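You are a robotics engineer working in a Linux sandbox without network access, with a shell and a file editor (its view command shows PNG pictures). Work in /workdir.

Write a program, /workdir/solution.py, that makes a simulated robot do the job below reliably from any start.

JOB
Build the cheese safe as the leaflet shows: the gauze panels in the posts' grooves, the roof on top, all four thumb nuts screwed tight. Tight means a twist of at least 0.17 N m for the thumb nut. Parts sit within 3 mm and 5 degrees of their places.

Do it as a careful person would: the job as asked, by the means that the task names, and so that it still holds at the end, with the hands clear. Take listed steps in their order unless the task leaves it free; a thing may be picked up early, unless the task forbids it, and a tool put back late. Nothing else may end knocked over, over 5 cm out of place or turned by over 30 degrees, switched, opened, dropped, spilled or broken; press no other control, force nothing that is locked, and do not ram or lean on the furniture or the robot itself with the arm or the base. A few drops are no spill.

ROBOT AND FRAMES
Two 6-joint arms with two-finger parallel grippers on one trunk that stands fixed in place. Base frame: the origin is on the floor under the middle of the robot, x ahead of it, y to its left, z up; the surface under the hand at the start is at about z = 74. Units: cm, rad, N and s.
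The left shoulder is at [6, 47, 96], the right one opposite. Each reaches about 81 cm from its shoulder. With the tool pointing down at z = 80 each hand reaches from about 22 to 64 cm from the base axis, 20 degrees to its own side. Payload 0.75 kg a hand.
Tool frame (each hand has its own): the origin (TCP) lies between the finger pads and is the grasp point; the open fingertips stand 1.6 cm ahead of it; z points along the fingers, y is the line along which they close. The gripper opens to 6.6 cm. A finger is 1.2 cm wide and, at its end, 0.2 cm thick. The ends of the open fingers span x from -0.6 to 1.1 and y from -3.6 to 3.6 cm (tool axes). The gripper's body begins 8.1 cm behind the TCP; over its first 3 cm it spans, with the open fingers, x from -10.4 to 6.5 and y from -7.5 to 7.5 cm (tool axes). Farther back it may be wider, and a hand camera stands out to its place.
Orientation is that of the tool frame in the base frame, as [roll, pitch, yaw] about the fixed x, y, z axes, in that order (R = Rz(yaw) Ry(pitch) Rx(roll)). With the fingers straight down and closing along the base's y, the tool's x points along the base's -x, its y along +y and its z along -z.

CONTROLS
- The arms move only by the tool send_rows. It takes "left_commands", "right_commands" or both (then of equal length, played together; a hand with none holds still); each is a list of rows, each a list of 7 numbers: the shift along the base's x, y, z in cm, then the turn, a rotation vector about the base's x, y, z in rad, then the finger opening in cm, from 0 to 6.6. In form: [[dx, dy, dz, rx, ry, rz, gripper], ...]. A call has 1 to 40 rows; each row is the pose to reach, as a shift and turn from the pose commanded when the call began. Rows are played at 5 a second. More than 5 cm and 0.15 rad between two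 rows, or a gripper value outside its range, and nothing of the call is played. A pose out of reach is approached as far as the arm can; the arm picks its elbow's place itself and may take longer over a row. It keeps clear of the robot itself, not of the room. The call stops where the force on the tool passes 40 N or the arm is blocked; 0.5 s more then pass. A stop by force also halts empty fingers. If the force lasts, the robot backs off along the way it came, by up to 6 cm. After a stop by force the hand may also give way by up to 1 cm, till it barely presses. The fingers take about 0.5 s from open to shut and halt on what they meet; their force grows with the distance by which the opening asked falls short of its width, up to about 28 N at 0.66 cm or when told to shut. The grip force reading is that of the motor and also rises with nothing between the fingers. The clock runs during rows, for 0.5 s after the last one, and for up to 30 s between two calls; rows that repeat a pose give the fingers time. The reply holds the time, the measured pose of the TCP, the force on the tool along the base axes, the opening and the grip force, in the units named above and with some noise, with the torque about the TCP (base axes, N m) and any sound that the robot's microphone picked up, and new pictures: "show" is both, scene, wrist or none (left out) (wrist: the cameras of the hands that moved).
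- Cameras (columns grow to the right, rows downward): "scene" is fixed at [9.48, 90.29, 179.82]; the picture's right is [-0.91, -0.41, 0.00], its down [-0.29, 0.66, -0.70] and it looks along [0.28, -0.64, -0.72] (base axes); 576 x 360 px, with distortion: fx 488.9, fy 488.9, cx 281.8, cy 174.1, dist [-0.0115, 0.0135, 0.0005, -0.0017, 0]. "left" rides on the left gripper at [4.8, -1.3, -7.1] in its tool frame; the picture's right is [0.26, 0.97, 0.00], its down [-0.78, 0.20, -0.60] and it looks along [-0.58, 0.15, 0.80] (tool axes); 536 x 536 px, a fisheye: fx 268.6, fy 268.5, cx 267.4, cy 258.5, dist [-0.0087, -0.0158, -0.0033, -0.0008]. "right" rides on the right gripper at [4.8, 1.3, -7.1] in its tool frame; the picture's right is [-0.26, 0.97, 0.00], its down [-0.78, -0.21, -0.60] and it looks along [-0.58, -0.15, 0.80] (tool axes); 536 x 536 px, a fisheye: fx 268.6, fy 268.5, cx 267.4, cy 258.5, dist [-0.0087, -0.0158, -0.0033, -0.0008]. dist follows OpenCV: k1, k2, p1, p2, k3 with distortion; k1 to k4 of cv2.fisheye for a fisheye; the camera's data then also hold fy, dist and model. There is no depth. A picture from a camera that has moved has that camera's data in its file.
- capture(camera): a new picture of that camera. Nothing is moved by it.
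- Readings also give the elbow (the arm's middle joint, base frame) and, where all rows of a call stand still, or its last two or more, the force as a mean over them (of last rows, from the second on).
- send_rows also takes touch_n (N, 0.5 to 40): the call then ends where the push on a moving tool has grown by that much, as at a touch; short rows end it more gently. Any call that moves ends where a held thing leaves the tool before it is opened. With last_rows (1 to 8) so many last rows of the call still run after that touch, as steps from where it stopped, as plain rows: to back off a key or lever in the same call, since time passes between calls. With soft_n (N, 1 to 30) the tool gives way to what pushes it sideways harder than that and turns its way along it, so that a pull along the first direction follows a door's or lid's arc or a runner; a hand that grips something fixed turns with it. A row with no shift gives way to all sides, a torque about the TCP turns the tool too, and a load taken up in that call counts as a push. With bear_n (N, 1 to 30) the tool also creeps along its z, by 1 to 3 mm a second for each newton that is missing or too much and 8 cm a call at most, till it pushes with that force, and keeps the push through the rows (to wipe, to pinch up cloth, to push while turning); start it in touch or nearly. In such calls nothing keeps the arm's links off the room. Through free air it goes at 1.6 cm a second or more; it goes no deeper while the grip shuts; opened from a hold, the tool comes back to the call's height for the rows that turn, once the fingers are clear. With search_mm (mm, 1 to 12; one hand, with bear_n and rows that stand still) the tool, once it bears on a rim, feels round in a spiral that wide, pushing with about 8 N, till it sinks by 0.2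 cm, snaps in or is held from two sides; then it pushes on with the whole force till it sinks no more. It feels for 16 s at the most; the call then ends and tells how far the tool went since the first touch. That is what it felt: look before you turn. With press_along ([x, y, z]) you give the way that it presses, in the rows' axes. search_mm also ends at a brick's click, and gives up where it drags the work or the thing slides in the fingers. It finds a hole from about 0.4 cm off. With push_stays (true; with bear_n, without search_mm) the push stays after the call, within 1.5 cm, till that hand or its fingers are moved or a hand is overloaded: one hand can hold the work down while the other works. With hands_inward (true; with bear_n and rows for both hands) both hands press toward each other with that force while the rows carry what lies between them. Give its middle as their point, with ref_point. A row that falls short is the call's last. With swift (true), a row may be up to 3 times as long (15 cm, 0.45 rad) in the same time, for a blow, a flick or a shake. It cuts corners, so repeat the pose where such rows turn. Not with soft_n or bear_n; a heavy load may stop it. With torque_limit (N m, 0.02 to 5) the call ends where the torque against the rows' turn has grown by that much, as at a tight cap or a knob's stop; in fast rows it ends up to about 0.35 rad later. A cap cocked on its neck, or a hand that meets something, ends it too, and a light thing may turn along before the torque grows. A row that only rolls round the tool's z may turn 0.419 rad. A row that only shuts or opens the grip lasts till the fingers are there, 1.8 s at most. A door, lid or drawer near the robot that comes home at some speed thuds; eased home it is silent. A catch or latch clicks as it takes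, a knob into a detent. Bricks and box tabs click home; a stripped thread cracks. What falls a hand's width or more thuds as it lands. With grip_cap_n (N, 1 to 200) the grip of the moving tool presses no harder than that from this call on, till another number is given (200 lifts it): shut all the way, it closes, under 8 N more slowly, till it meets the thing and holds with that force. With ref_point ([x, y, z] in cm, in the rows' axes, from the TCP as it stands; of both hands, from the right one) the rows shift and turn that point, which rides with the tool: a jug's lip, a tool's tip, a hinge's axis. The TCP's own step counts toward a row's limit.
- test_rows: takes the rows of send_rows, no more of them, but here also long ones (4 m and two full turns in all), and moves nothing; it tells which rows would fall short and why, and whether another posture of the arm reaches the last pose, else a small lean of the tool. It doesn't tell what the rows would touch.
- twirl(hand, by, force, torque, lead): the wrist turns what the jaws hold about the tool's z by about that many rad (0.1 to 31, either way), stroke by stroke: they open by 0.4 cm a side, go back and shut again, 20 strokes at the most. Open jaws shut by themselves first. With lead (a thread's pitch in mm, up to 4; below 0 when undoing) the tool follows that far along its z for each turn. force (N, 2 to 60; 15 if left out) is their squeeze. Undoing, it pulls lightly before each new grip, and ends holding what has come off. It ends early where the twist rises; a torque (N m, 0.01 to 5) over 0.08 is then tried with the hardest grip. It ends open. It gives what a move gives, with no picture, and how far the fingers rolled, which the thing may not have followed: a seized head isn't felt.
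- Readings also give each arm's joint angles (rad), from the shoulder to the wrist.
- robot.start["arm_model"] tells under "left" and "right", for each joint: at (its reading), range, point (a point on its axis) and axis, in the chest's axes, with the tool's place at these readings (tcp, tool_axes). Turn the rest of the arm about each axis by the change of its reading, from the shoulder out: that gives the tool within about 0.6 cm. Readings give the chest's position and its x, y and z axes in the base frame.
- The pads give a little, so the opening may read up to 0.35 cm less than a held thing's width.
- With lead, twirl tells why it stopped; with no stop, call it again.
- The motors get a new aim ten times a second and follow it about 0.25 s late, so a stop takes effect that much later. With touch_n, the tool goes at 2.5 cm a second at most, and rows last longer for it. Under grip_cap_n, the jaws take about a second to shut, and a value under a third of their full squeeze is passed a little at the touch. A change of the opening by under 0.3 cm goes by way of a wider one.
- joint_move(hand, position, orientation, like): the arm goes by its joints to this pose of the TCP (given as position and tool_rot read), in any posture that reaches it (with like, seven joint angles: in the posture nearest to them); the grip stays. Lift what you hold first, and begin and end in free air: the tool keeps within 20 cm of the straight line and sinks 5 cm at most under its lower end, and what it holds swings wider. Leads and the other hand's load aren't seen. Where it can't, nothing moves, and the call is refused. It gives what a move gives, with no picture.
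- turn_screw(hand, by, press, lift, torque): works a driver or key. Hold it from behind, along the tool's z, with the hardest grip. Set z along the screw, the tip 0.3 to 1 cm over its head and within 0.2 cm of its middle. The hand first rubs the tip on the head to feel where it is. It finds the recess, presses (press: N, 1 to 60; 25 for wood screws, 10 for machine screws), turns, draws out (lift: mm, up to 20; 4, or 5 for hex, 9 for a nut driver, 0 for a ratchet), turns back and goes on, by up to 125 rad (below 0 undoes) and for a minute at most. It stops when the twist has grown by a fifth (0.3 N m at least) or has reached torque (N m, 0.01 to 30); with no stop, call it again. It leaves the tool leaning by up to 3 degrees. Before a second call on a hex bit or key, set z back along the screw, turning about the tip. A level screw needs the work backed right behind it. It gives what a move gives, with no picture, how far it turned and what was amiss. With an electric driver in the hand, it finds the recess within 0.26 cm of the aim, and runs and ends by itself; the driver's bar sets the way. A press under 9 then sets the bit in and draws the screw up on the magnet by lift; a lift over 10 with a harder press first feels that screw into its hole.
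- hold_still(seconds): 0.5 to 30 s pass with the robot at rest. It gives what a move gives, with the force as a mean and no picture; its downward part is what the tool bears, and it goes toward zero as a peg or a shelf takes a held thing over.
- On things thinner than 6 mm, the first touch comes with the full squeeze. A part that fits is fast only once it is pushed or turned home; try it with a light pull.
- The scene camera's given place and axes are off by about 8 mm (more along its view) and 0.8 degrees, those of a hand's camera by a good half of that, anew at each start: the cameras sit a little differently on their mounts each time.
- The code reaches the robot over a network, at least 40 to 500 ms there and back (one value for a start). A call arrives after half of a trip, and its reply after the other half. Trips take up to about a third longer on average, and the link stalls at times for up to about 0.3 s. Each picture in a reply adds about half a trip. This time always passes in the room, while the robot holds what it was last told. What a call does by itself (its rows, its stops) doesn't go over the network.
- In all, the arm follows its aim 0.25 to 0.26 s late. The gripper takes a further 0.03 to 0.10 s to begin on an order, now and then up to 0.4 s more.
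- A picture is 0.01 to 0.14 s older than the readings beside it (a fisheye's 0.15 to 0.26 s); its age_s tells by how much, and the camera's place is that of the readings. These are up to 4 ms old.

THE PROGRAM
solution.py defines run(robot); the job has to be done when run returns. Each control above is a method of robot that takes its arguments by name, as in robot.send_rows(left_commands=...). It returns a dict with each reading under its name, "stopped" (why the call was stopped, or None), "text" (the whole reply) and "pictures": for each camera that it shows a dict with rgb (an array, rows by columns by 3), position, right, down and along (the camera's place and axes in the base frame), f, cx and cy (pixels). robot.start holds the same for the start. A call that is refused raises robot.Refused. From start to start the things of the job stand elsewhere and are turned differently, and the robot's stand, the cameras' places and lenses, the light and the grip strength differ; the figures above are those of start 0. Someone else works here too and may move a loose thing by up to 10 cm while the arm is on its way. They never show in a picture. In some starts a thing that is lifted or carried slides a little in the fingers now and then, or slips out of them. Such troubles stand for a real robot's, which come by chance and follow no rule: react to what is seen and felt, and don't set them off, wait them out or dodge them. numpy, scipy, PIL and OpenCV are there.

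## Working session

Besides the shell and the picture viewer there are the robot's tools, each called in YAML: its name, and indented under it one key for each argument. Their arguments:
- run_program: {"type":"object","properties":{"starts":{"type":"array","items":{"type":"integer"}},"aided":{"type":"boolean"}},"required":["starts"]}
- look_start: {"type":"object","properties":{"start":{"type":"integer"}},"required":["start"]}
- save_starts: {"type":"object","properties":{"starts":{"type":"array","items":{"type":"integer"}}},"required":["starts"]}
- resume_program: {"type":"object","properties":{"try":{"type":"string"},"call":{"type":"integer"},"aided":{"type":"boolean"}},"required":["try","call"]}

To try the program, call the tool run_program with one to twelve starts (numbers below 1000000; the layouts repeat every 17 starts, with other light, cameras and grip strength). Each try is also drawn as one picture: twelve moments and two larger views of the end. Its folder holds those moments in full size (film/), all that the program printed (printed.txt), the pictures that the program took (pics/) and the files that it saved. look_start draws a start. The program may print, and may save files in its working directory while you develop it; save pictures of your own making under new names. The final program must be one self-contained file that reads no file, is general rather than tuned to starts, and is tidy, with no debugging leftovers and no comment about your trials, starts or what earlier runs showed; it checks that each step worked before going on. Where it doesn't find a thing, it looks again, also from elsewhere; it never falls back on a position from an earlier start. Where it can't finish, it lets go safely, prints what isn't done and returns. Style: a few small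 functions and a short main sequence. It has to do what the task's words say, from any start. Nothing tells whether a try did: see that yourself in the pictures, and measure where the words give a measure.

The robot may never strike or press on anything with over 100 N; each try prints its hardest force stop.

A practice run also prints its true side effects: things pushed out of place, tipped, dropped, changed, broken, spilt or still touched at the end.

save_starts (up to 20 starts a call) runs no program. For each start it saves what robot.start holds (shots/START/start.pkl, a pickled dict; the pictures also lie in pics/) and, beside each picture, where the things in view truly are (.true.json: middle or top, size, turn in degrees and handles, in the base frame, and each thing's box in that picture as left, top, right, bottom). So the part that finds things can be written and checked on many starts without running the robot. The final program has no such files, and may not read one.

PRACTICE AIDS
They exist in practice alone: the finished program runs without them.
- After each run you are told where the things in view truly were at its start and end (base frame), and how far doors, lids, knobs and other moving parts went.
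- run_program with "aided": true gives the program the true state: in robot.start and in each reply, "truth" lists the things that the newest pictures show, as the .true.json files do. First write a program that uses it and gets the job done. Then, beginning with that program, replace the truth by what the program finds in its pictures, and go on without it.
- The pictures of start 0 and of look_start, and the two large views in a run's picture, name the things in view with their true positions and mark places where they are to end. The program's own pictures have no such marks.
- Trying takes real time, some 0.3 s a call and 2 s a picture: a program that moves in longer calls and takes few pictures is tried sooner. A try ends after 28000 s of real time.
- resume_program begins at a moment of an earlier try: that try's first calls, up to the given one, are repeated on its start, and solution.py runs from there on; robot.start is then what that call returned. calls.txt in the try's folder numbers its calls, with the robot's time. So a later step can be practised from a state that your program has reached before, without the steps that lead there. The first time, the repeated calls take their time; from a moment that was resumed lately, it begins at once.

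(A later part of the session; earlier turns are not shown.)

```bash
cd /workdir; ls runs/002_start0 runs/002_start0/pics; cat runs/002_start0/printed.txt | cut -c1-600; cat runs/002_start0/calls.txt | cut -c1-200
```

```text
runs/002_start0:
calls.txt
film
film.png
log.pkl
pics
printed.txt
solution.py

runs/002_start0/pics:
000_left.json
000_left.png
000_right.json
000_right.png
000_scene.json
000_scene.png
001_right.json
001_right.png
002_left.json
002_left.png
004_left.json
004_left.png
005_left.json
005_left.png
006_left.json
006_left.png
007_left.json
007_left.png
009_left.json
009_left.png
010_left.json
010_left.png
011_left.json
011_left.png
012_left.json
012_left.png
014_left.json
014_left.png
015_left.json
015_left.png
016_left.json
016_left.png
018_left.json
018_left.png
019_right.json
019_right.png
021_right.json
021_right.png
022_right.json
022_right.png
023_right.json
023_right.png
025_scene.json
025_scene.png
['Refused', 'start']
[{'name': 'cheese safe base', 'centre': [55.5, 5.8, 75.0], 'size': [21.4, 17.4, 2.0], 'yaw': 37.0, 'tilt': 0, 'foot_top_z': [74.0, 76.0]}, {'name': 'corner post', 'centre': [60.2, 42.2, 81.0], 'size': [2.4, 2.4, 12.7], 'yaw': -70.0, 'tilt': 0, 'foot_top_z': [74.7, 87.4]}, {'name': 'corner post', 'centre': [62.2, 37.1, 81.0], 'size': [2.4, 2.4, 12.7], 'yaw': -70.0, 'tilt': 0, 'foot_top_z': [74.7, 87.4]}, {'name': 'corner post', 'centre': [64.1, 31.9, 81.0], 'size': [2.4, 2.4, 12.7], 'yaw': -70.0, 'tilt': 0, 'foot_top_z': [74.7, 87.4]}, {'name': 'corner post', 'centre': [66.0, 26.8, 81.0], 'size
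right [45, -28, 100] -> [45.27, -27.9, 99.73] [3.14, -0.018, -3.141] None [13.4, 7.4, 4.0] 2.4
left [55, 8, 100] -> [55.04, 7.99, 99.75] [3.14, 0.604, 3.135] None [-16.5, 18.3, -5.1] 5.0
clock: 5.0
left_position: [55.04, 7.99, 99.75]
left_tool_rot: [3.14, 0.604, 3.135]
left_contact_force: [-16.5, 18.3, -5.1]
left_mean force: [-15.91, 17.56, -5.33]
left_wrist_torque: [-0.1, 0.1, -0.04]
left_finger_gap: 6.61
left_grip_force: 0.1
left_joint angles: [0.803, 0.721, 0.0, 0.798, -0.45, 1.211, 0.867]
left_elbow: [22.73, 29.65, 114.53]
right_position: [45.25, -27.94, 99.71]
right_tool_rot: [3.14, -0.018, 3.14]
right_contact_force: [10.8, 5.7, 2.7]
right_mean force: [11.43, 6.25, 3.09]
right_wrist_torque: [-0.19, 0.24, 0.01]
right_finger_gap: 6.6
right_grip_force: 0.0
right_joint angles: [0.449, 0.284, 0.0, 1.401, 0.009, 1.471, 0.447]
right_elbow: [18.7, -41.07, 123.16]
left joints allow a turn about the tool's z of: [3.84, -2.094]
chest position: [-0.01, 0.0, 96.0]
chest axes: [[1.0, 0.0, 0.0], [0.0, 1.0, 0.0], [0.0, 0.0, 1.0]]
dict_keys(['stopped', 'text', 'clock', 'left_position', 'left_tool_rot', 'left_contact_force', 'left_mean force', 'left_wrist_torque', 'left_finger_gap', 'left_grip_force', 'left_joint angles', 'left_elbow', 'right_position', 'right_tool_rot', 'right_contact_force', 'right_mean force', 'right_wrist_torque', 'right_finger_gap', 'right_grip_force', 'right_joint angles', 'right_elbow', "left joints allow a turn about the tool's z of", 'chest position', 'chest axes', 'truth', 'pictures'])
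left [62, 8, 95] -> [57.77, 7.92, 97.52] [3.138, 0.503, 3.131] None [-11.7, 9.7, -2.0] 6.2
left [55, 6, 90] -> [57.77, 7.83, 97.89] [-3.135, 0.505, 3.14] None [-1.9, 1.6, 2.0] 7.0
left [50, 9, 82] -> [49.41, 9.33, 80.82] [3.115, 0.005, -2.491] None [15.9, -16.0, -0.4] 9.4
left [50, 9, 98] -> [50.09, 8.99, 93.06] [-3.136, -0.002, -2.681] None [-1.4, -1.1, 2.7] 11.1
left [62, 34.5, 98] -> [53.1, 16.06, 93.32] [3.122, -0.131, -2.707] None [-0.7, -1.0, -1.3] 12.3
left [62, 34.5, 93] -> [62.14, 34.32, 94.34] [-3.108, 0.004, -2.794] None [-30.1, 5.3, -7.0] 14.7
left [62, 34.5, 91] -> [61.92, 34.33, 93.63] [-3.117, -0.049, -2.803] None [-16.8, 3.7, -2.1] 15.6
left [62, 34.5, 95] -> [61.84, 34.5, 93.53] [-3.107, -0.043, 3.097] None [-3.1, 0.6, 0.1] 17.0
left [63, 26, 90] -> [61.79, 33.41, 93.43] [-3.103, -0.028, 2.925] None [-12.2, 3.1, -0.5] 18.0
left [62, 34.5, 95] -> [61.9, 34.25, 93.69] [-3.11, -0.002, 1.909] None [-1.4, 0.0, -2.2] 20.8
left [43, 38, 92] -> [43.09, 38.28, 92.76] [3.102, -0.016, 3.138] None [15.2, -3.2, 0.7] 24.1
left [43, 38, 90] -> [43.0, 37.82, 91.27] [-3.135, 0.032, 1.597] None [3.4, -1.8, 6.2] 27.7
right [47, -26, 88] -> [46.52, -26.05, 88.64] [3.134, -0.33, -3.138] None [-19.0, -7.3, -1.3] 29.7
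right [60.8, -26.6, 80] -> [60.42, -26.41, 79.58] [3.14, -0.016, -3.14] None [-26.1, -9.2, 1.6] 31.9
right [60.8, -26.6, 77.5] -> [61.07, -26.48, 77.86] [3.136, 0.007, -3.14] None [-10.7, -3.0, 3.2] 33.2
right [60.8, -26.6, 90] -> [60.99, -26.74, 87.86] [-3.128, -0.022, 3.141] None [11.0, 4.7, -3.2] 35.2
dict_keys(['stopped', 'text', 'taken', 'truth', 'pictures']) taken
1 2.4 s send_rows
2 5.0 s send_rows
3 6.2 s send_rows
4 7.0 s send_rows
5 9.4 s send_rows
6 11.1 s send_rows
7 12.3 s send_rows
8 14.7 s send_rows
9 15.6 s send_rows
10 17.0 s send_rows
11 18.0 s send_rows
12 20.8 s send_rows
13 24.1 s send_rows
14 27.7 s send_rows
15 29.7 s send_rows
16 31.9 s send_rows
17 33.2 s send_rows
18 35.2 s send_rows
19 35.3 s capture
```

View /workdir/runs/002_start0/film.png

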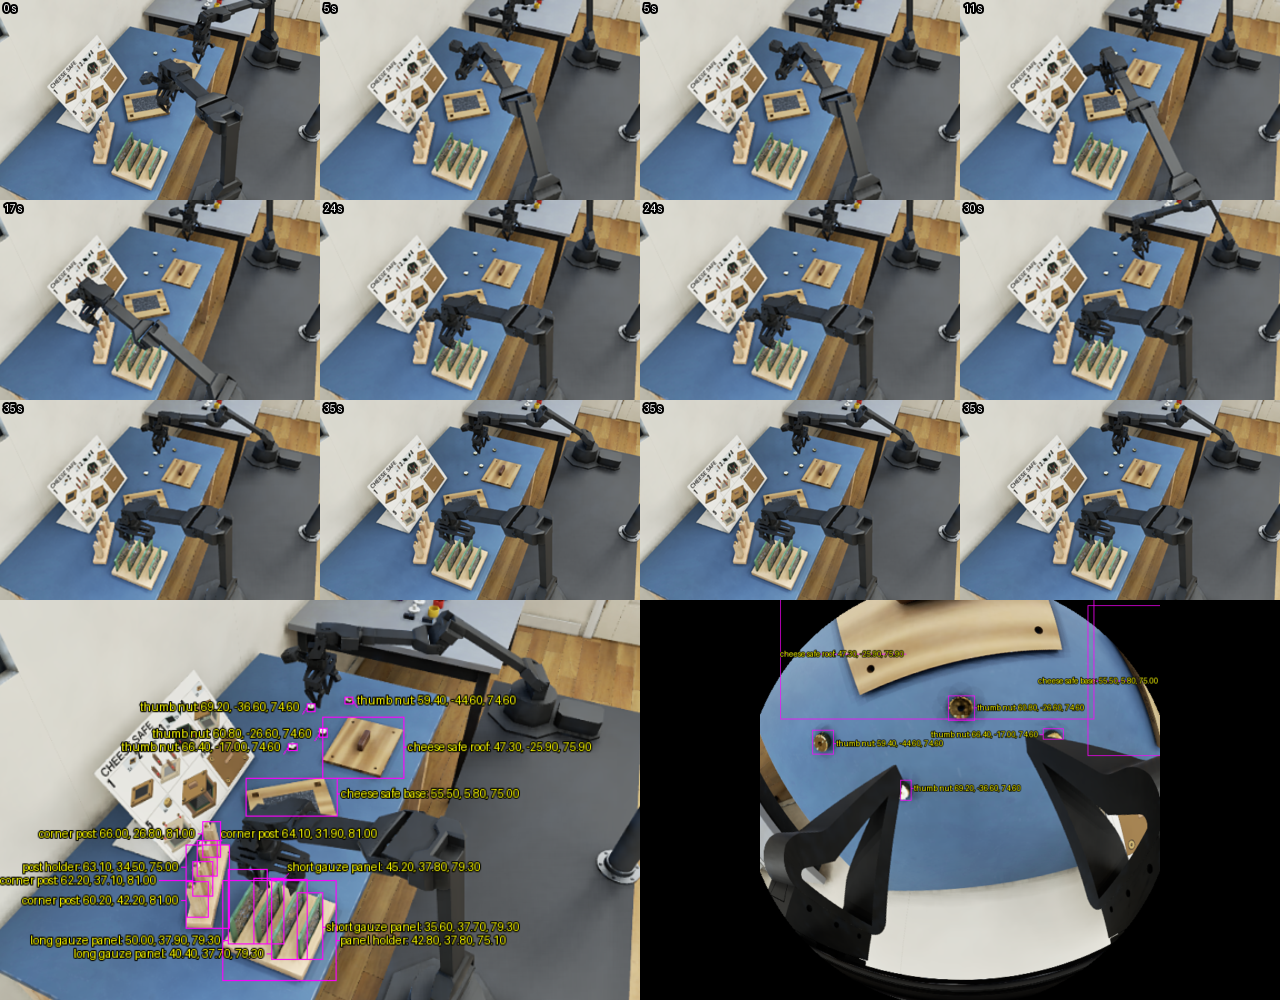

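```bash
cd /workdir && cat > dev/mont.py <<'EOF'
import sys
from PIL import Image, ImageDraw
def mont(files,out,cols=3,scale=1.0,crop=None):
    ims=[Image.open(f).convert('RGB') for f in files]
    if crop: ims=[i.crop(crop) for i in ims]
    ims=[i.resize((int(i.width*scale),int(i.height*scale)),Image.LANCZOS) for i in ims]
    w=max(i.width for i in ims);h=max(i.height for i in ims)
    cols=min(cols,len(ims))
    W=Image.new('RGB',(w*cols,h*((len(ims)+cols-1)//cols)))
    for k,i in enumerate(ims):
        ImageDraw.Draw(i).text((2,2),files[k].split('/')[-1][:-4],fill=(255,255,0))
        W.paste(i,(w*(k%cols),h*(k//cols)))
    W.save(out)
if __name__=='__main__':
    import argparse
    a=argparse.ArgumentParser(); a.add_argument('files',nargs='+'); a.add_argument('-o',default='/workdir/pics/m.png'); a.add_argument('-c',type=int,default=3); a.add_argument('-s',type=float,default=1.0); a.add_argument('--crop')
    a=a.parse_args()
    mont(a.files,a.o,a.c,a.s,tuple(map(int,a.crop.split(','))) if a.crop else None)
EOF
cd runs/002_start0/pics; python3 /workdir/dev/mont.py 004_left.png 006_left.png 010_left.png 015_left.png 018_left.png 022_right.png
```

```text
(no output)
```

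View /workdir/pics/m.png

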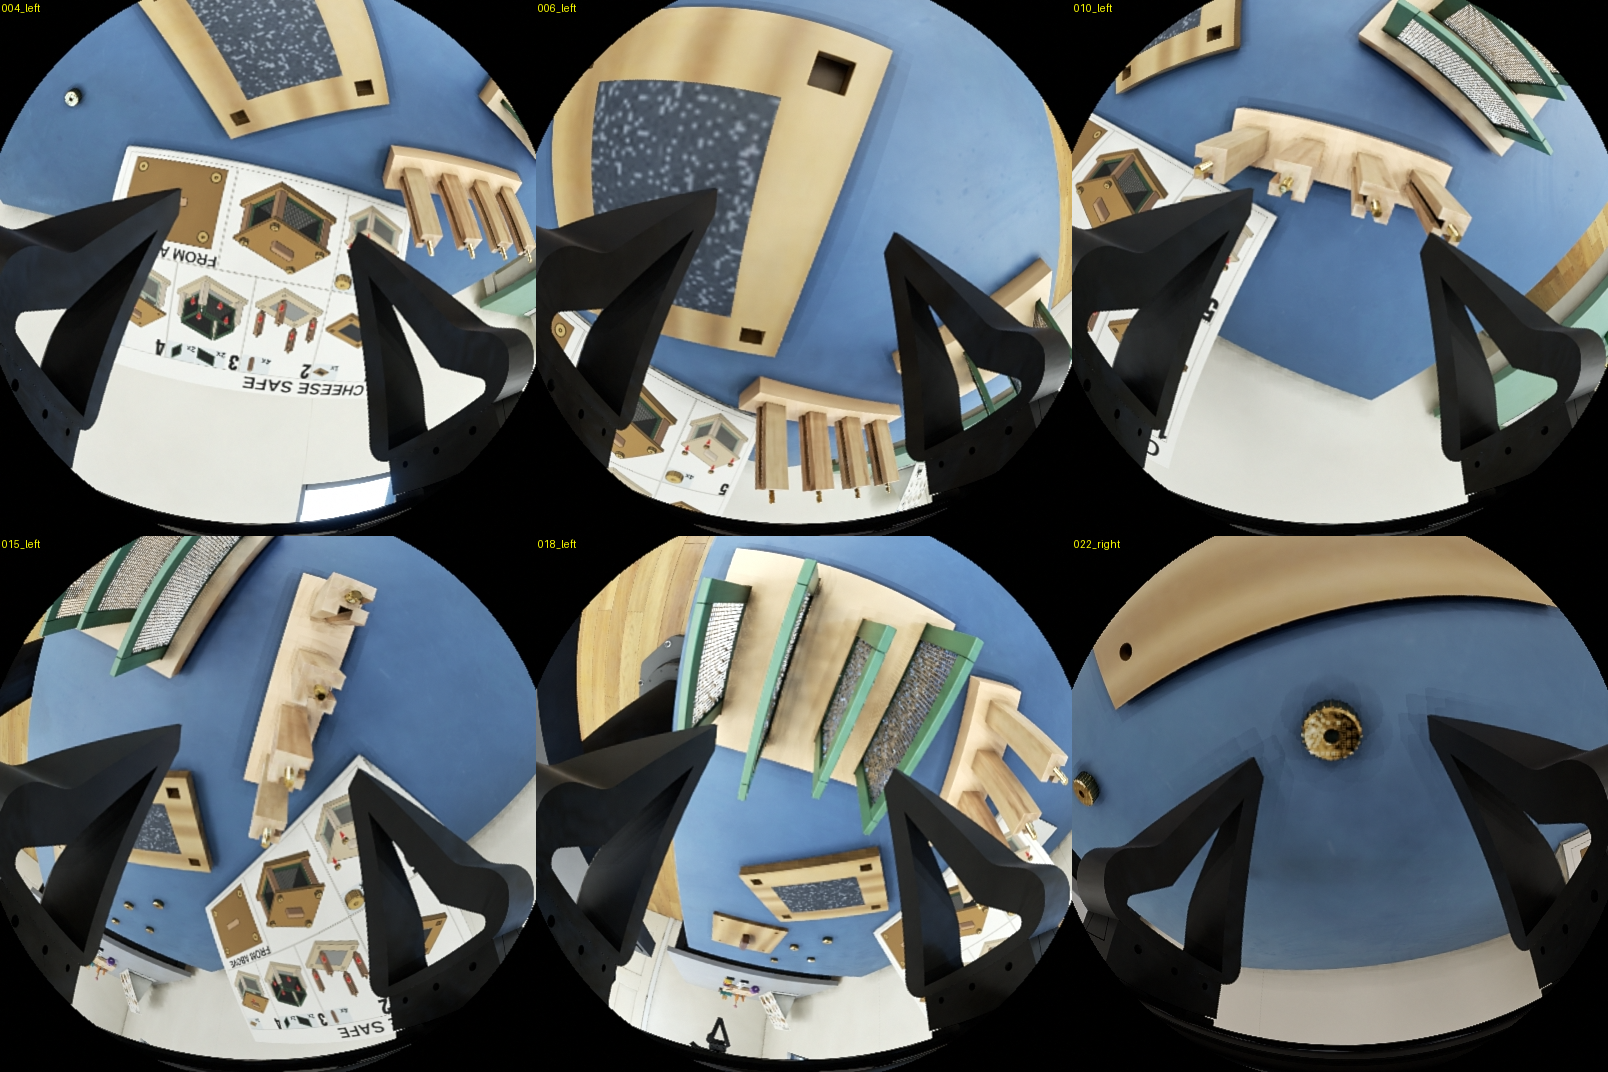

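```bash
cd /workdir/runs/002_start0/pics; python3 -c "
from PIL import Image
a=Image.open('004_left.png').crop((90,130,430,400)).rotate(180).resize((1020,810),Image.LANCZOS)
b=Image.open('010_left.png').crop((100,90,420,260)).resize((1280,680),Image.LANCZOS)
c=Image.open('015_left.png').crop((220,20,400,330)).resize((540,930),Image.LANCZOS)
W=Image.new('RGB',(1600,1500)); W.paste(a,(0,0)); W.paste(b,(0,815)); W.paste(c.crop((0,0,540,815)),(1030,0)); W.save('/workdir/pics/m.png')
"
```

```text
(no output)
```

View /workdir/pics/m.png

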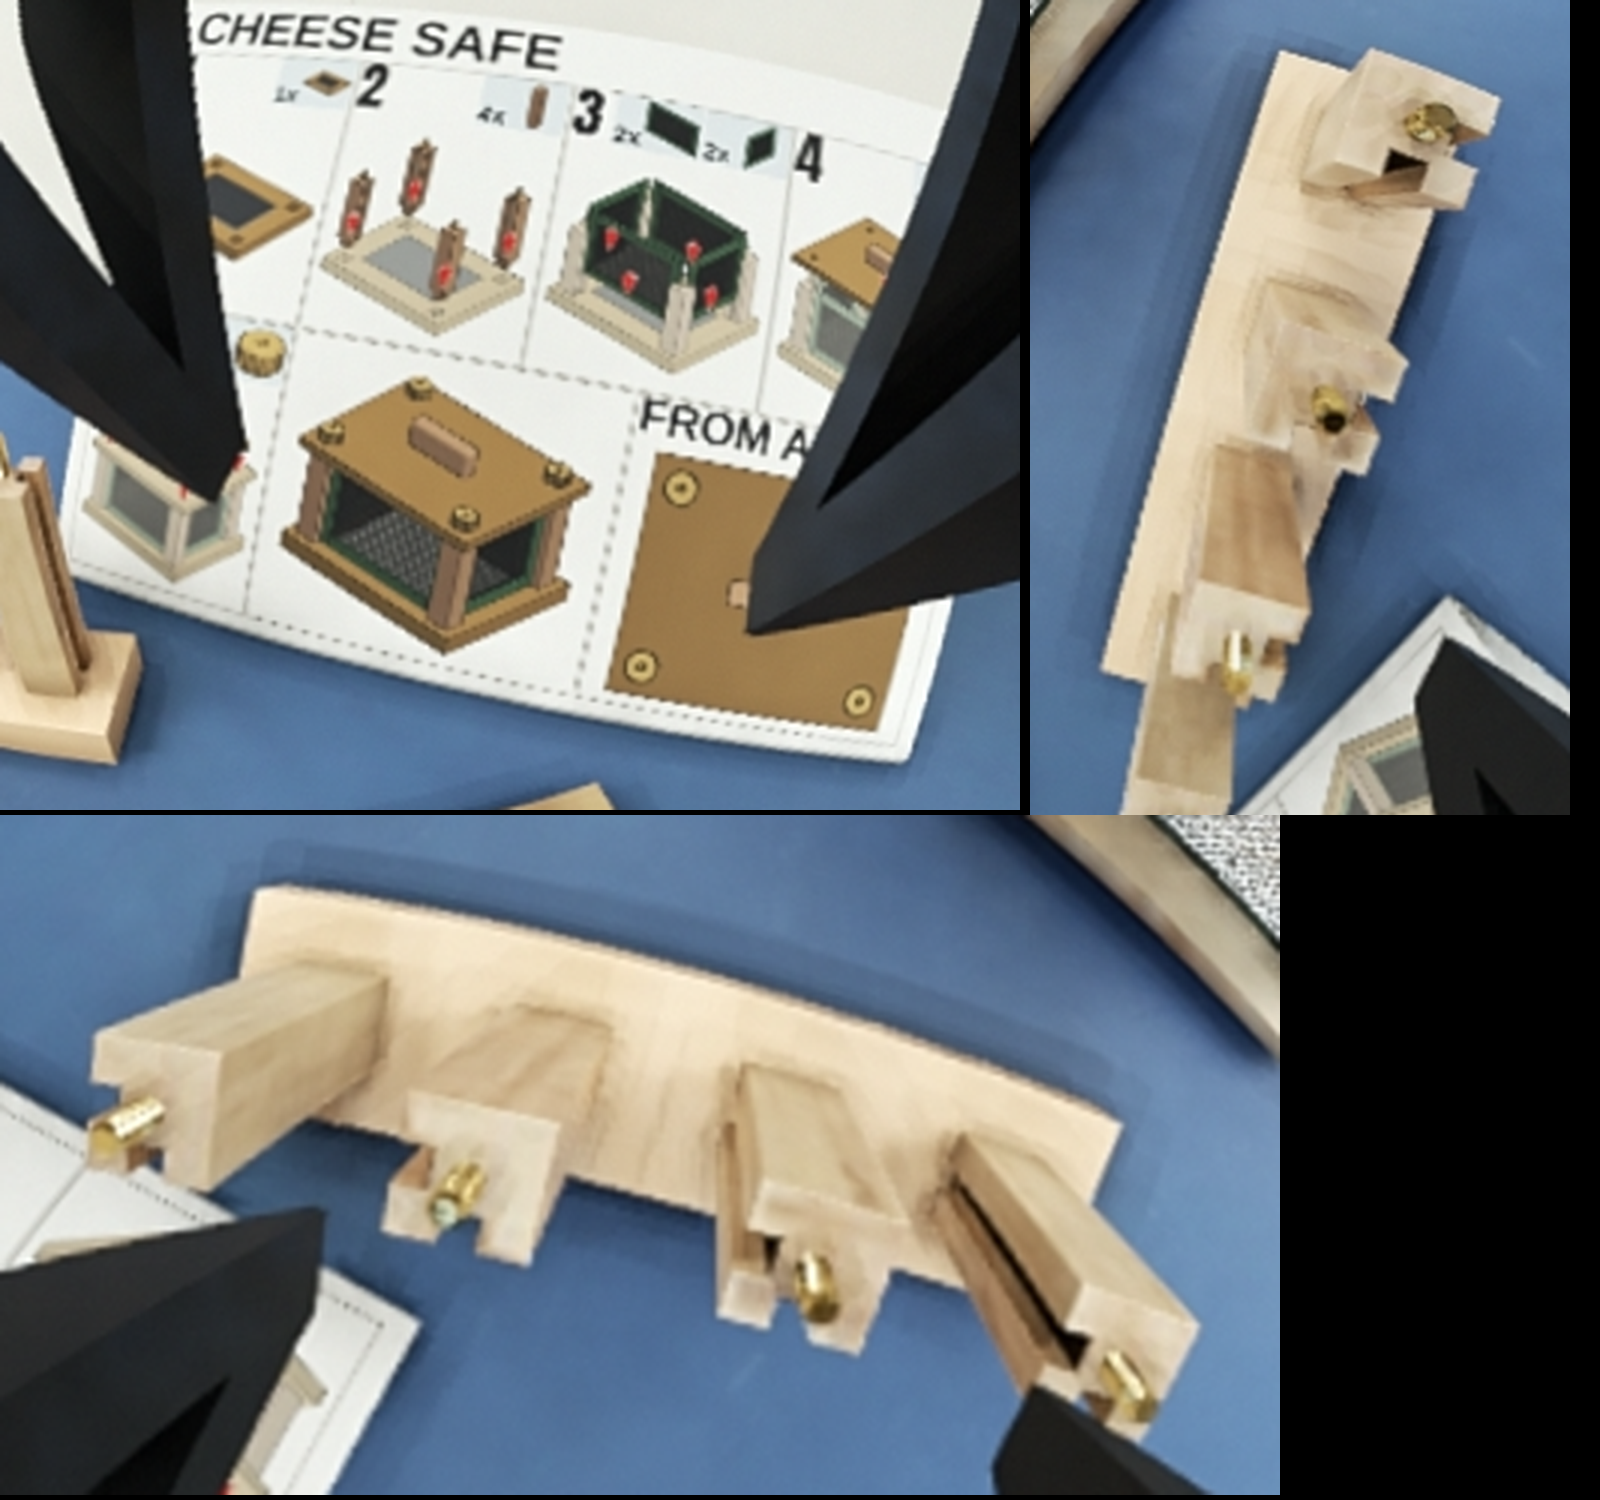

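```bash
cd /workdir; python3 dev/mont.py $(for s in 1 4 5 6 7 8 9 11 12 13 14 16; do echo shots/$s/pics/000_left.png; done) -c 4 -s 0.75 -o pics/m1.png;  python3 dev/mont.py $(for s in 1 4 5 6 7 8 9 11 12 13 14 16; do echo shots/$s/pics/000_right.png; done) -c 4 -s 0.75 -o pics/m2.png; python3 -c "
import pickle
for s in range(17):
    st=pickle.load(open(f'shots/{s}/start.pkl','rb'))
    for h in ('left','right'):
        p=st['pictures'][h]; print(s,h,p['f'],p['fy'],p['cx'],p['cy'],p['dist'],p['age_s'],end=' | ')
    print()
" | head -5
```

```text
0 left 268.6 268.5 267.4 258.5 [-0.0087 -0.0158 -0.0033 -0.0008] 0.223 | 0 right 268.6 268.5 267.4 258.5 [-0.0087 -0.0158 -0.0033 -0.0008] 0.223 | 
1 left 268.6 268.5 267.4 258.5 [-0.0087 -0.0158 -0.0033 -0.0008] 0.21 | 1 right 268.6 268.5 267.4 258.5 [-0.0087 -0.0158 -0.0033 -0.0008] 0.176 | 
2 left 268.6 268.5 267.4 258.5 [-0.0087 -0.0158 -0.0033 -0.0008] 0.187 | 2 right 268.6 268.5 267.4 258.5 [-0.0087 -0.0158 -0.0033 -0.0008] 0.243 | 
3 left 268.6 268.5 267.4 258.5 [-0.0087 -0.0158 -0.0033 -0.0008] 0.211 | 3 right 268.6 268.5 267.4 258.5 [-0.0087 -0.0158 -0.0033 -0.0008] 0.237 | 
4 left 268.6 268.5 267.4 258.5 [-0.0087 -0.0158 -0.0033 -0.0008] 0.204 | 4 right 268.6 268.5 267.4 258.5 [-0.0087 -0.0158 -0.0033 -0.0008] 0.179 | 
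```

View /workdir/pics/m1.png

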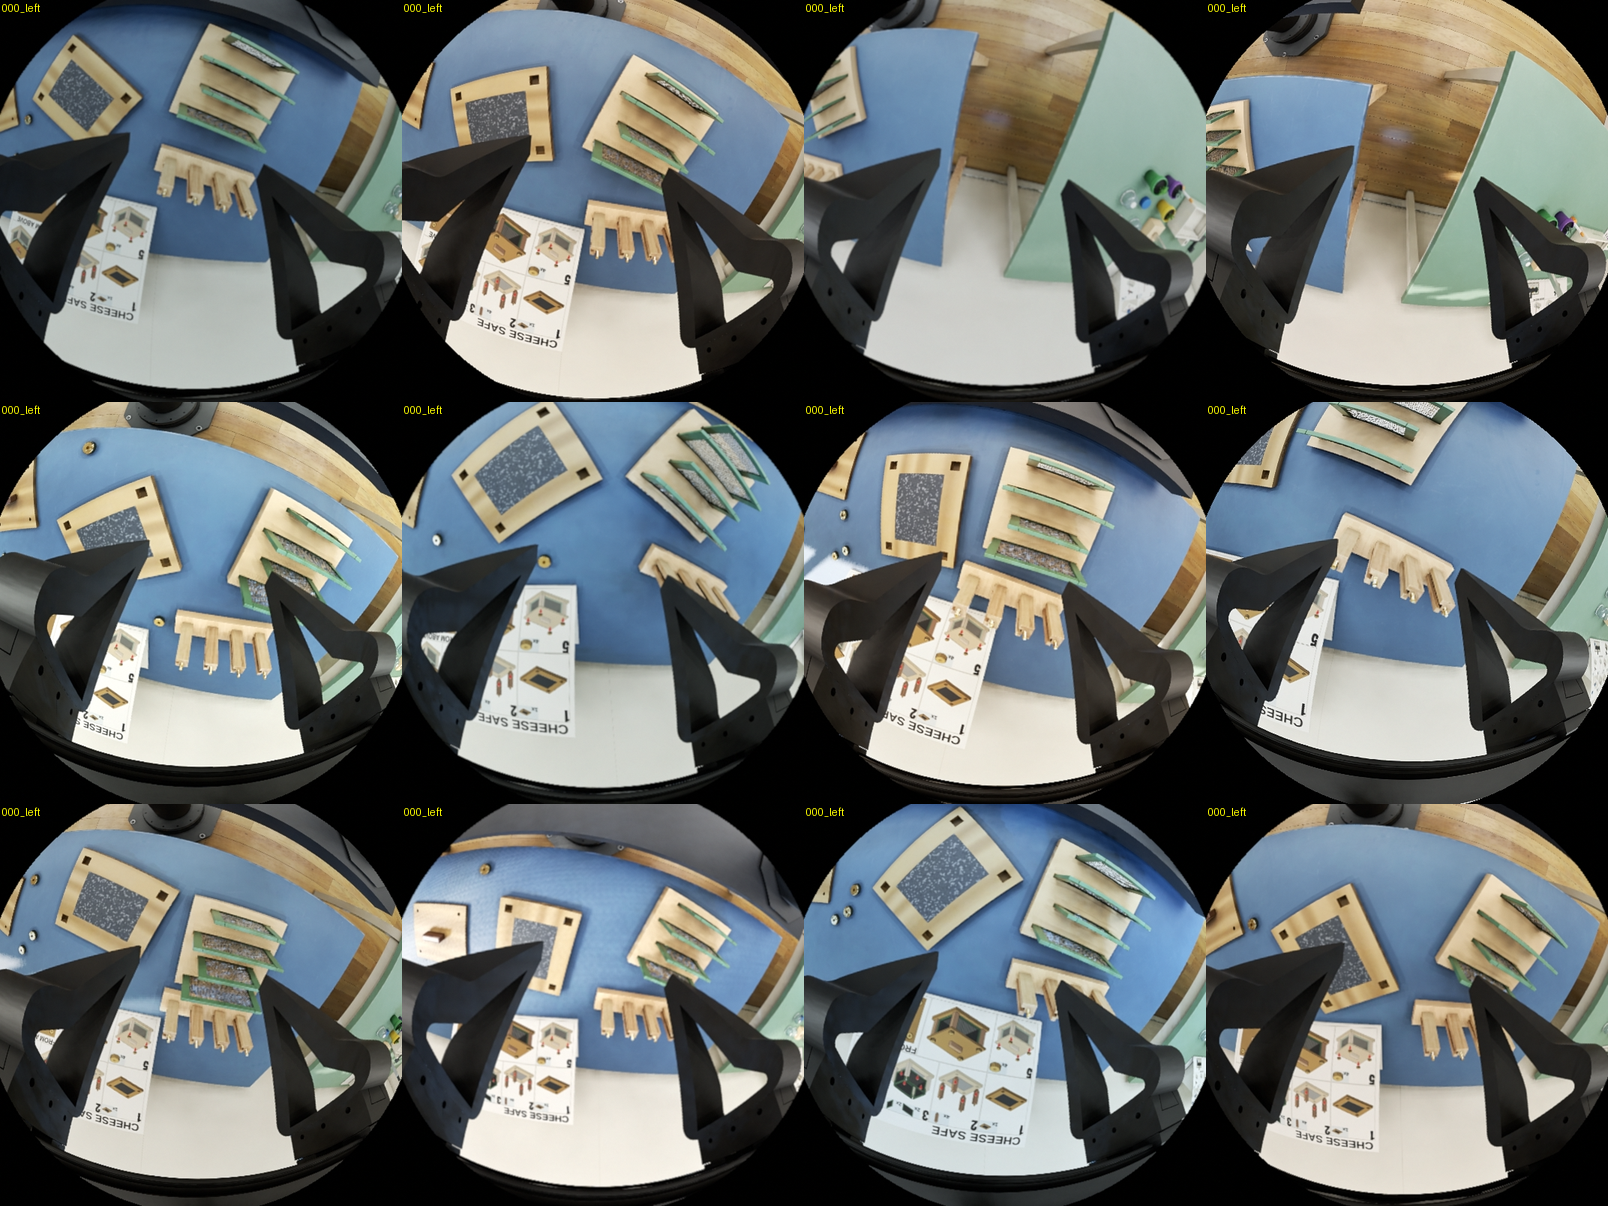

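View /workdir/pics/m2.png

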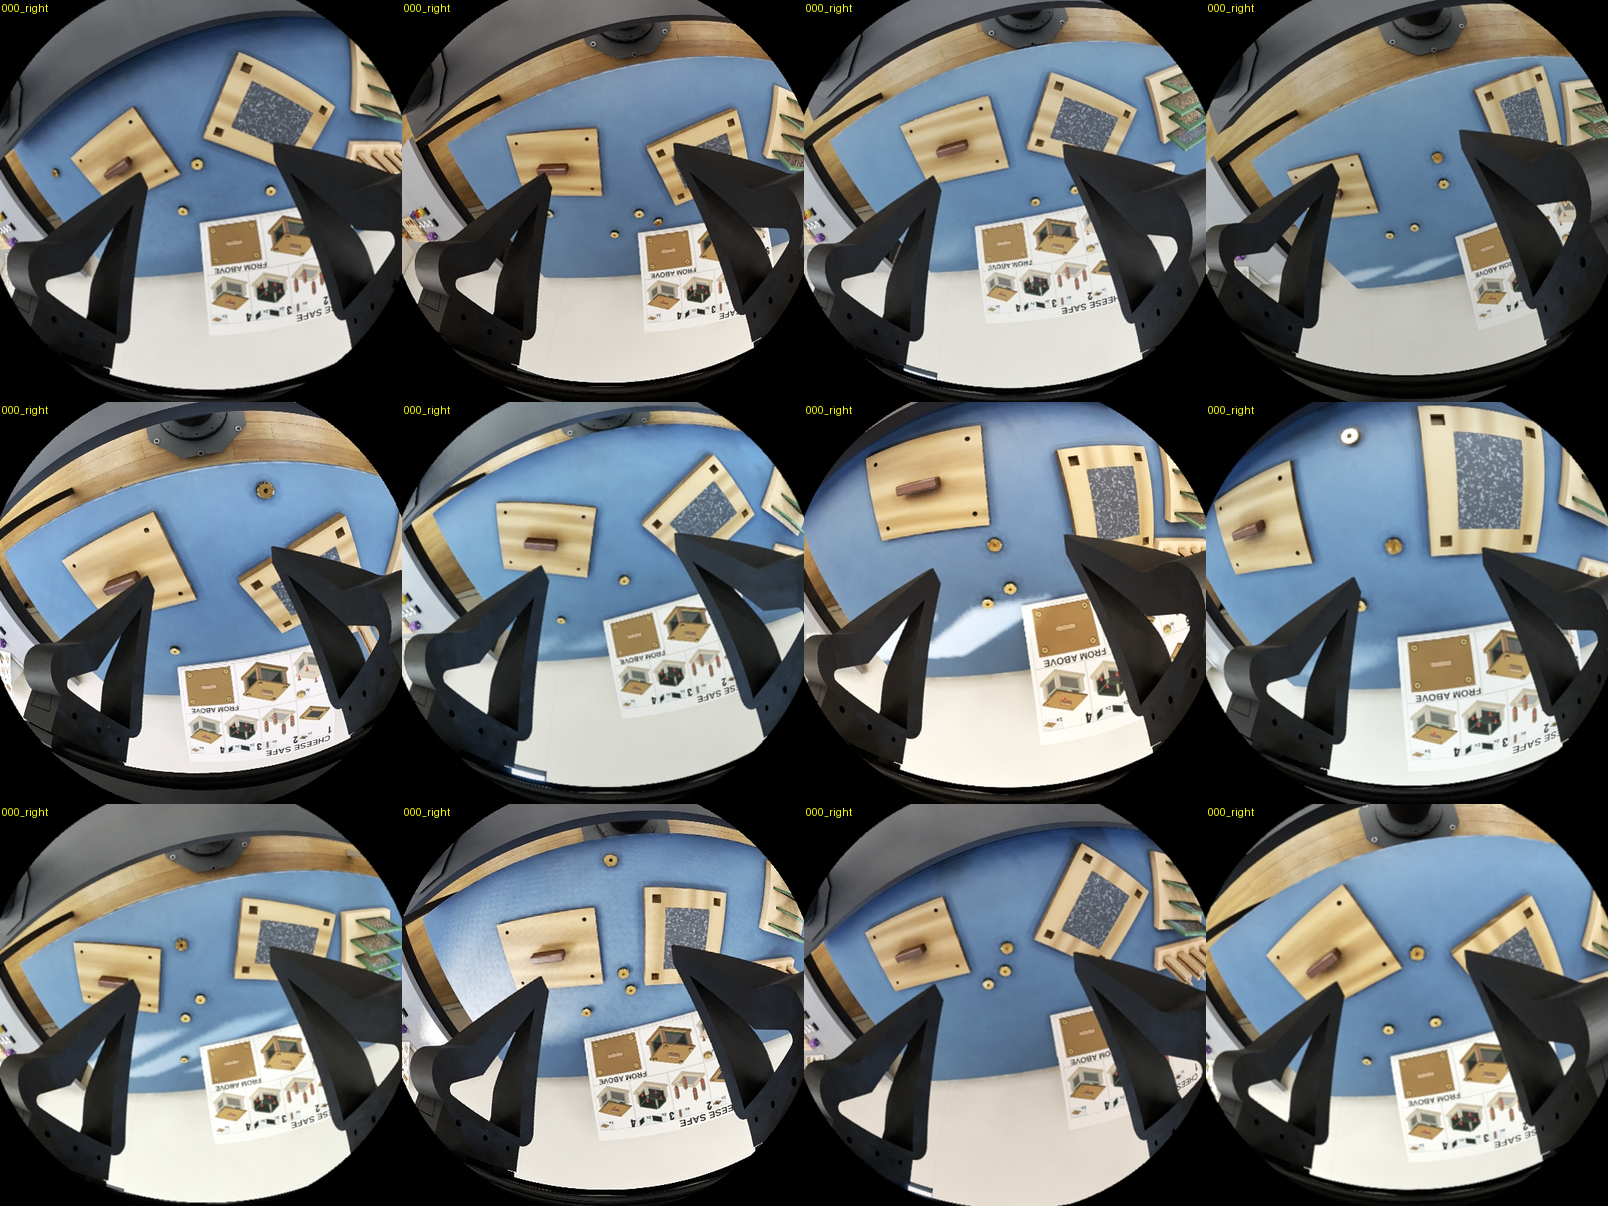

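```bash
cd /workdir && cat > dev/kin.py <<'EOF'
import numpy as np
from scipy.spatial.transform import Rotation as Ro

SIDE = {'left': -1.0, 'right': 1.0}
def Rx(a): c, s = np.cos(a), np.sin(a); return np.array([[1, 0, 0], [0, c, -s], [0, s, c]])
def Ry(a): c, s = np.cos(a), np.sin(a); return np.array([[c, 0, s], [0, 1, 0], [-s, 0, c]])
def Rz(a): c, s = np.cos(a), np.sin(a); return np.array([[c, -s, 0], [s, c, 0], [0, 0, 1]])
def pose(p=(0, 0, 0), R=np.eye(3)):
    T = np.eye(4); T[:3, :3] = R; T[:3, 3] = p
    return T
def inv(T): return pose(-T[:3, :3].T @ T[:3, 3], T[:3, :3].T)
def apply(T, P): return np.asarray(P, float) @ T[:3, :3].T + T[:3, 3]
def rotvec(R): return Ro.from_matrix(R).as_rotvec()
def turn(w): return Ro.from_rotvec(w).as_matrix()
def twist(x): return pose(x[:3], turn(x[3:]))
def untwist(T): return np.r_[T[:3, 3], rotvec(T[:3, :3])]
def wrap(a): return (a + np.pi) % (2 * np.pi) - np.pi
UPPER, FORE, HAND = np.array([5.955, 0, 30.0]), 30.0, 19.97
def fk(h, q, U=UPPER, F=FORE, H=HAND):
    s = SIDE[h]
    A = Rz(s * q[0]); B = A @ Ry(q[1] + q[2])
    R = B @ Rz(s * q[3]) @ Ry(q[4]) @ Rz(s * q[5])
    p = np.array([6, -47 * s, 96]) + A @ Ry(q[1]) @ U + B[:, 2] * F + R[:, 2] * H
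    return pose(p, R)
def joints(r, h): return np.delete(np.array(r[h + '_joint angles'], float), 2)
def tool(r, h): return pose(r[h + '_position'], Ro.from_euler('xyz', r[h + '_tool_rot']).as_matrix())
EOF
python3 - <<'EOF'
import sys; sys.path.insert(0,'dev')
from kin import *
import pickle
np.set_printoptions(precision=3,suppress=True,linewidth=150)
L=pickle.load(open('runs/002_start0/log.pkl','rb'))
for r in L[::2]:
    for h in SIDE:
        e=untwist(inv(tool(r,h))@fk(h,joints(r,h)))
        print(h,e,end=' ')
    print()
r=L[3]; p=r['pictures']['left']
for r in L[:6]:
  for h,p in r['pictures'].items():
    C=pose(p['position'],np.c_[p['right'],p['down'],p['along']])
    print(h,(inv(tool(r,h))@C)[:3].round(4).tolist())
EOF
```

```text
left [-0.009  0.011 -0.003  0.    -0.     0.003] right [ 0.049 -0.004 -0.043  0.    -0.    -0.   ] 
left [ 0.087  0.023  0.084 -0.001  0.004 -0.   ] right [ 0.004  0.053 -0.034 -0.    -0.001 -0.003] 
left [ 0.055  0.021  0.01  -0.001  0.001  0.002] right [-0.009 -0.027 -0.009  0.    -0.    -0.001] 
left [-0.01   0.002 -0.005  0.     0.001  0.001] right [ 0.031 -0.009  0.051  0.     0.002 -0.001] 
left [0.008 0.031 0.017 0.    0.001 0.001] right [ 0.011  0.006 -0.016 -0.001 -0.001 -0.001] 
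left [ 0.023  0.035  0.023 -0.     0.003  0.   ] right [ 0.011  0.016 -0.006 -0.001 -0.001 -0.001] 
left [ 0.02  -0.018  0.009 -0.001  0.001  0.001] right [ 0.029 -0.008  0.026  0.001  0.001 -0.001] 
left [-0.006 -0.016  0.006 -0.001  0.002  0.002] right [ 0.015  0.006 -0.054 -0.001 -0.     0.   ] 
left [ 0.053 -0.011 -0.002 -0.001  0.002 -0.   ] right [-0.007  0.002 -0.037  0.001 -0.    -0.001] 
right [[-0.2558, -0.7751, -0.5778, 4.7865], [0.9666, -0.2051, -0.1529, 1.2439], [0.0, -0.5977, 0.8017, -7.023]]
left [[0.2568, -0.7752, -0.5769, 4.8733], [0.9665, 0.205, 0.1547, -1.2816], [-0.0015, -0.5975, 0.802, -7.0461]]
left [[0.2576, -0.7756, -0.5763, 4.8885], [0.9663, 0.2064, 0.1542, -1.2561], [-0.0006, -0.5966, 0.8025, -7.0657]]
left [[0.2568, -0.7757, -0.5765, 4.8794], [0.9665, 0.2061, 0.153, -1.2289], [0.0002, -0.5965, 0.8026, -7.0771]]
left [[0.257, -0.7754, -0.5768, 4.8531], [0.9663, 0.2062, 0.1535, -1.2318], [-0.0002, -0.5968, 0.8024, -7.0696]]
left [[0.2575, -0.7759, -0.5759, 4.8136], [0.9663, 0.2068, 0.1536, -1.2303], [-0.0001, -0.596, 0.8029, -7.0536]]
```

```bash
cd /workdir && cat > dev/vis0.py <<'EOF'
import numpy as np, cv2, json
from kin import *
class Cam:
    def __init__(s, pic):
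        s.rgb = np.asarray(pic['rgb'])[..., :3]
        s.f = np.array([pic['f'], pic.get('fy', pic['f'])]); s.c = np.array([pic['cx'], pic['cy']])
        s.k = np.asarray(pic['dist'], float); s.fish = pic['model'] == 'fisheye'
        U, _, V = np.linalg.svd(np.c_[pic['right'], pic['down'], pic['along']])
        s.T = pose(pic['position'], U @ V)
    def px(s, P):
        P = np.asarray(P, float); r = np.hypot(P[..., 0], P[..., 1]) + 1e-9
        t = np.arctan2(r, P[..., 2]); t2 = np.minimum(t, 1.45) ** 2; k = s.k
        d = t * (1 + t2 * (k[0] + t2 * (k[1] + t2 * (k[2] + t2 * k[3]))))
        return P[..., :2] * (d / r)[..., None] * s.f + s.c
    def ray(s, uv):
        m = (np.asarray(uv, float) - s.c) / s.f; d = np.hypot(m[..., 0], m[..., 1]) + 1e-9; t = d.copy(); k = s.k
        for _ in range(8):
            t2 = np.minimum(t, 1.45) ** 2; t = d / (1 + t2 * (k[0] + t2 * (k[1] + t2 * (k[2] + t2 * k[3]))))
        return np.concatenate([m * (np.sin(t) / d)[..., None], np.cos(t)[..., None]], -1)
def load(path):
    p = json.load(open(path.replace('.png', '.json'))); p['rgb'] = cv2.imread(path)[..., ::-1].copy()
    return p
def ortho(cam, Tco, xr, yr, z, res):
    xs = np.arange(xr[0], xr[1], res); ys = np.arange(yr[1], yr[0], -res)
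    X, Y = np.meshgrid(xs, ys); P = np.stack([X, Y, 0 * X + z], -1)
    uv = cam.px(apply(Tco, P)).astype(np.float32)
    return cv2.remap(cam.rgb, uv[..., 0], uv[..., 1], cv2.INTER_CUBIC)
EOF
python3 - <<'EOF'
import sys; sys.path.insert(0,'dev')
from vis0 import *
from scipy.optimize import least_squares
np.set_printoptions(precision=3,suppress=True,linewidth=150)
out=[]
for f in ['runs/002_start0/pics/006_left.png','runs/002_start0/pics/007_left.png','runs/002_start0/pics/010_left.png','runs/002_start0/pics/018_left.png']:
    c=Cam(load(f)); im=cv2.resize(c.rgb,None,fx=1.5,fy=1.5,interpolation=cv2.INTER_CUBIC)
    for (ctr,sz,yaw) in [([55.5,5.8,76],[21.4,17.4],37),([42.8,37.8,76.2],[18.4,18.4],-89),([63.1,34.5,76],[22,5.6],-70)]:
        T=inv(c.T)@pose(ctr,Rz(np.radians(yaw)))
        K=np.array([[1,1],[-1,1],[-1,-1],[1,-1],[1,1]])*np.array(sz)/2
        P=np.concatenate([np.linspace(K[i],K[i+1],30) for i in range(4)]); P=np.c_[P,0*P[:,0]]
        uv=c.px(apply(T,P))*1.5+.25
        cv2.polylines(im,[np.int32(uv*16)],False,(255,0,0),1,cv2.LINE_AA,4)
    out.append(im)
cv2.imwrite('pics/m.png',np.vstack([np.hstack(out[:2]),np.hstack(out[2:])])[...,::-1])
EOF
```

```text
(no output)
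```

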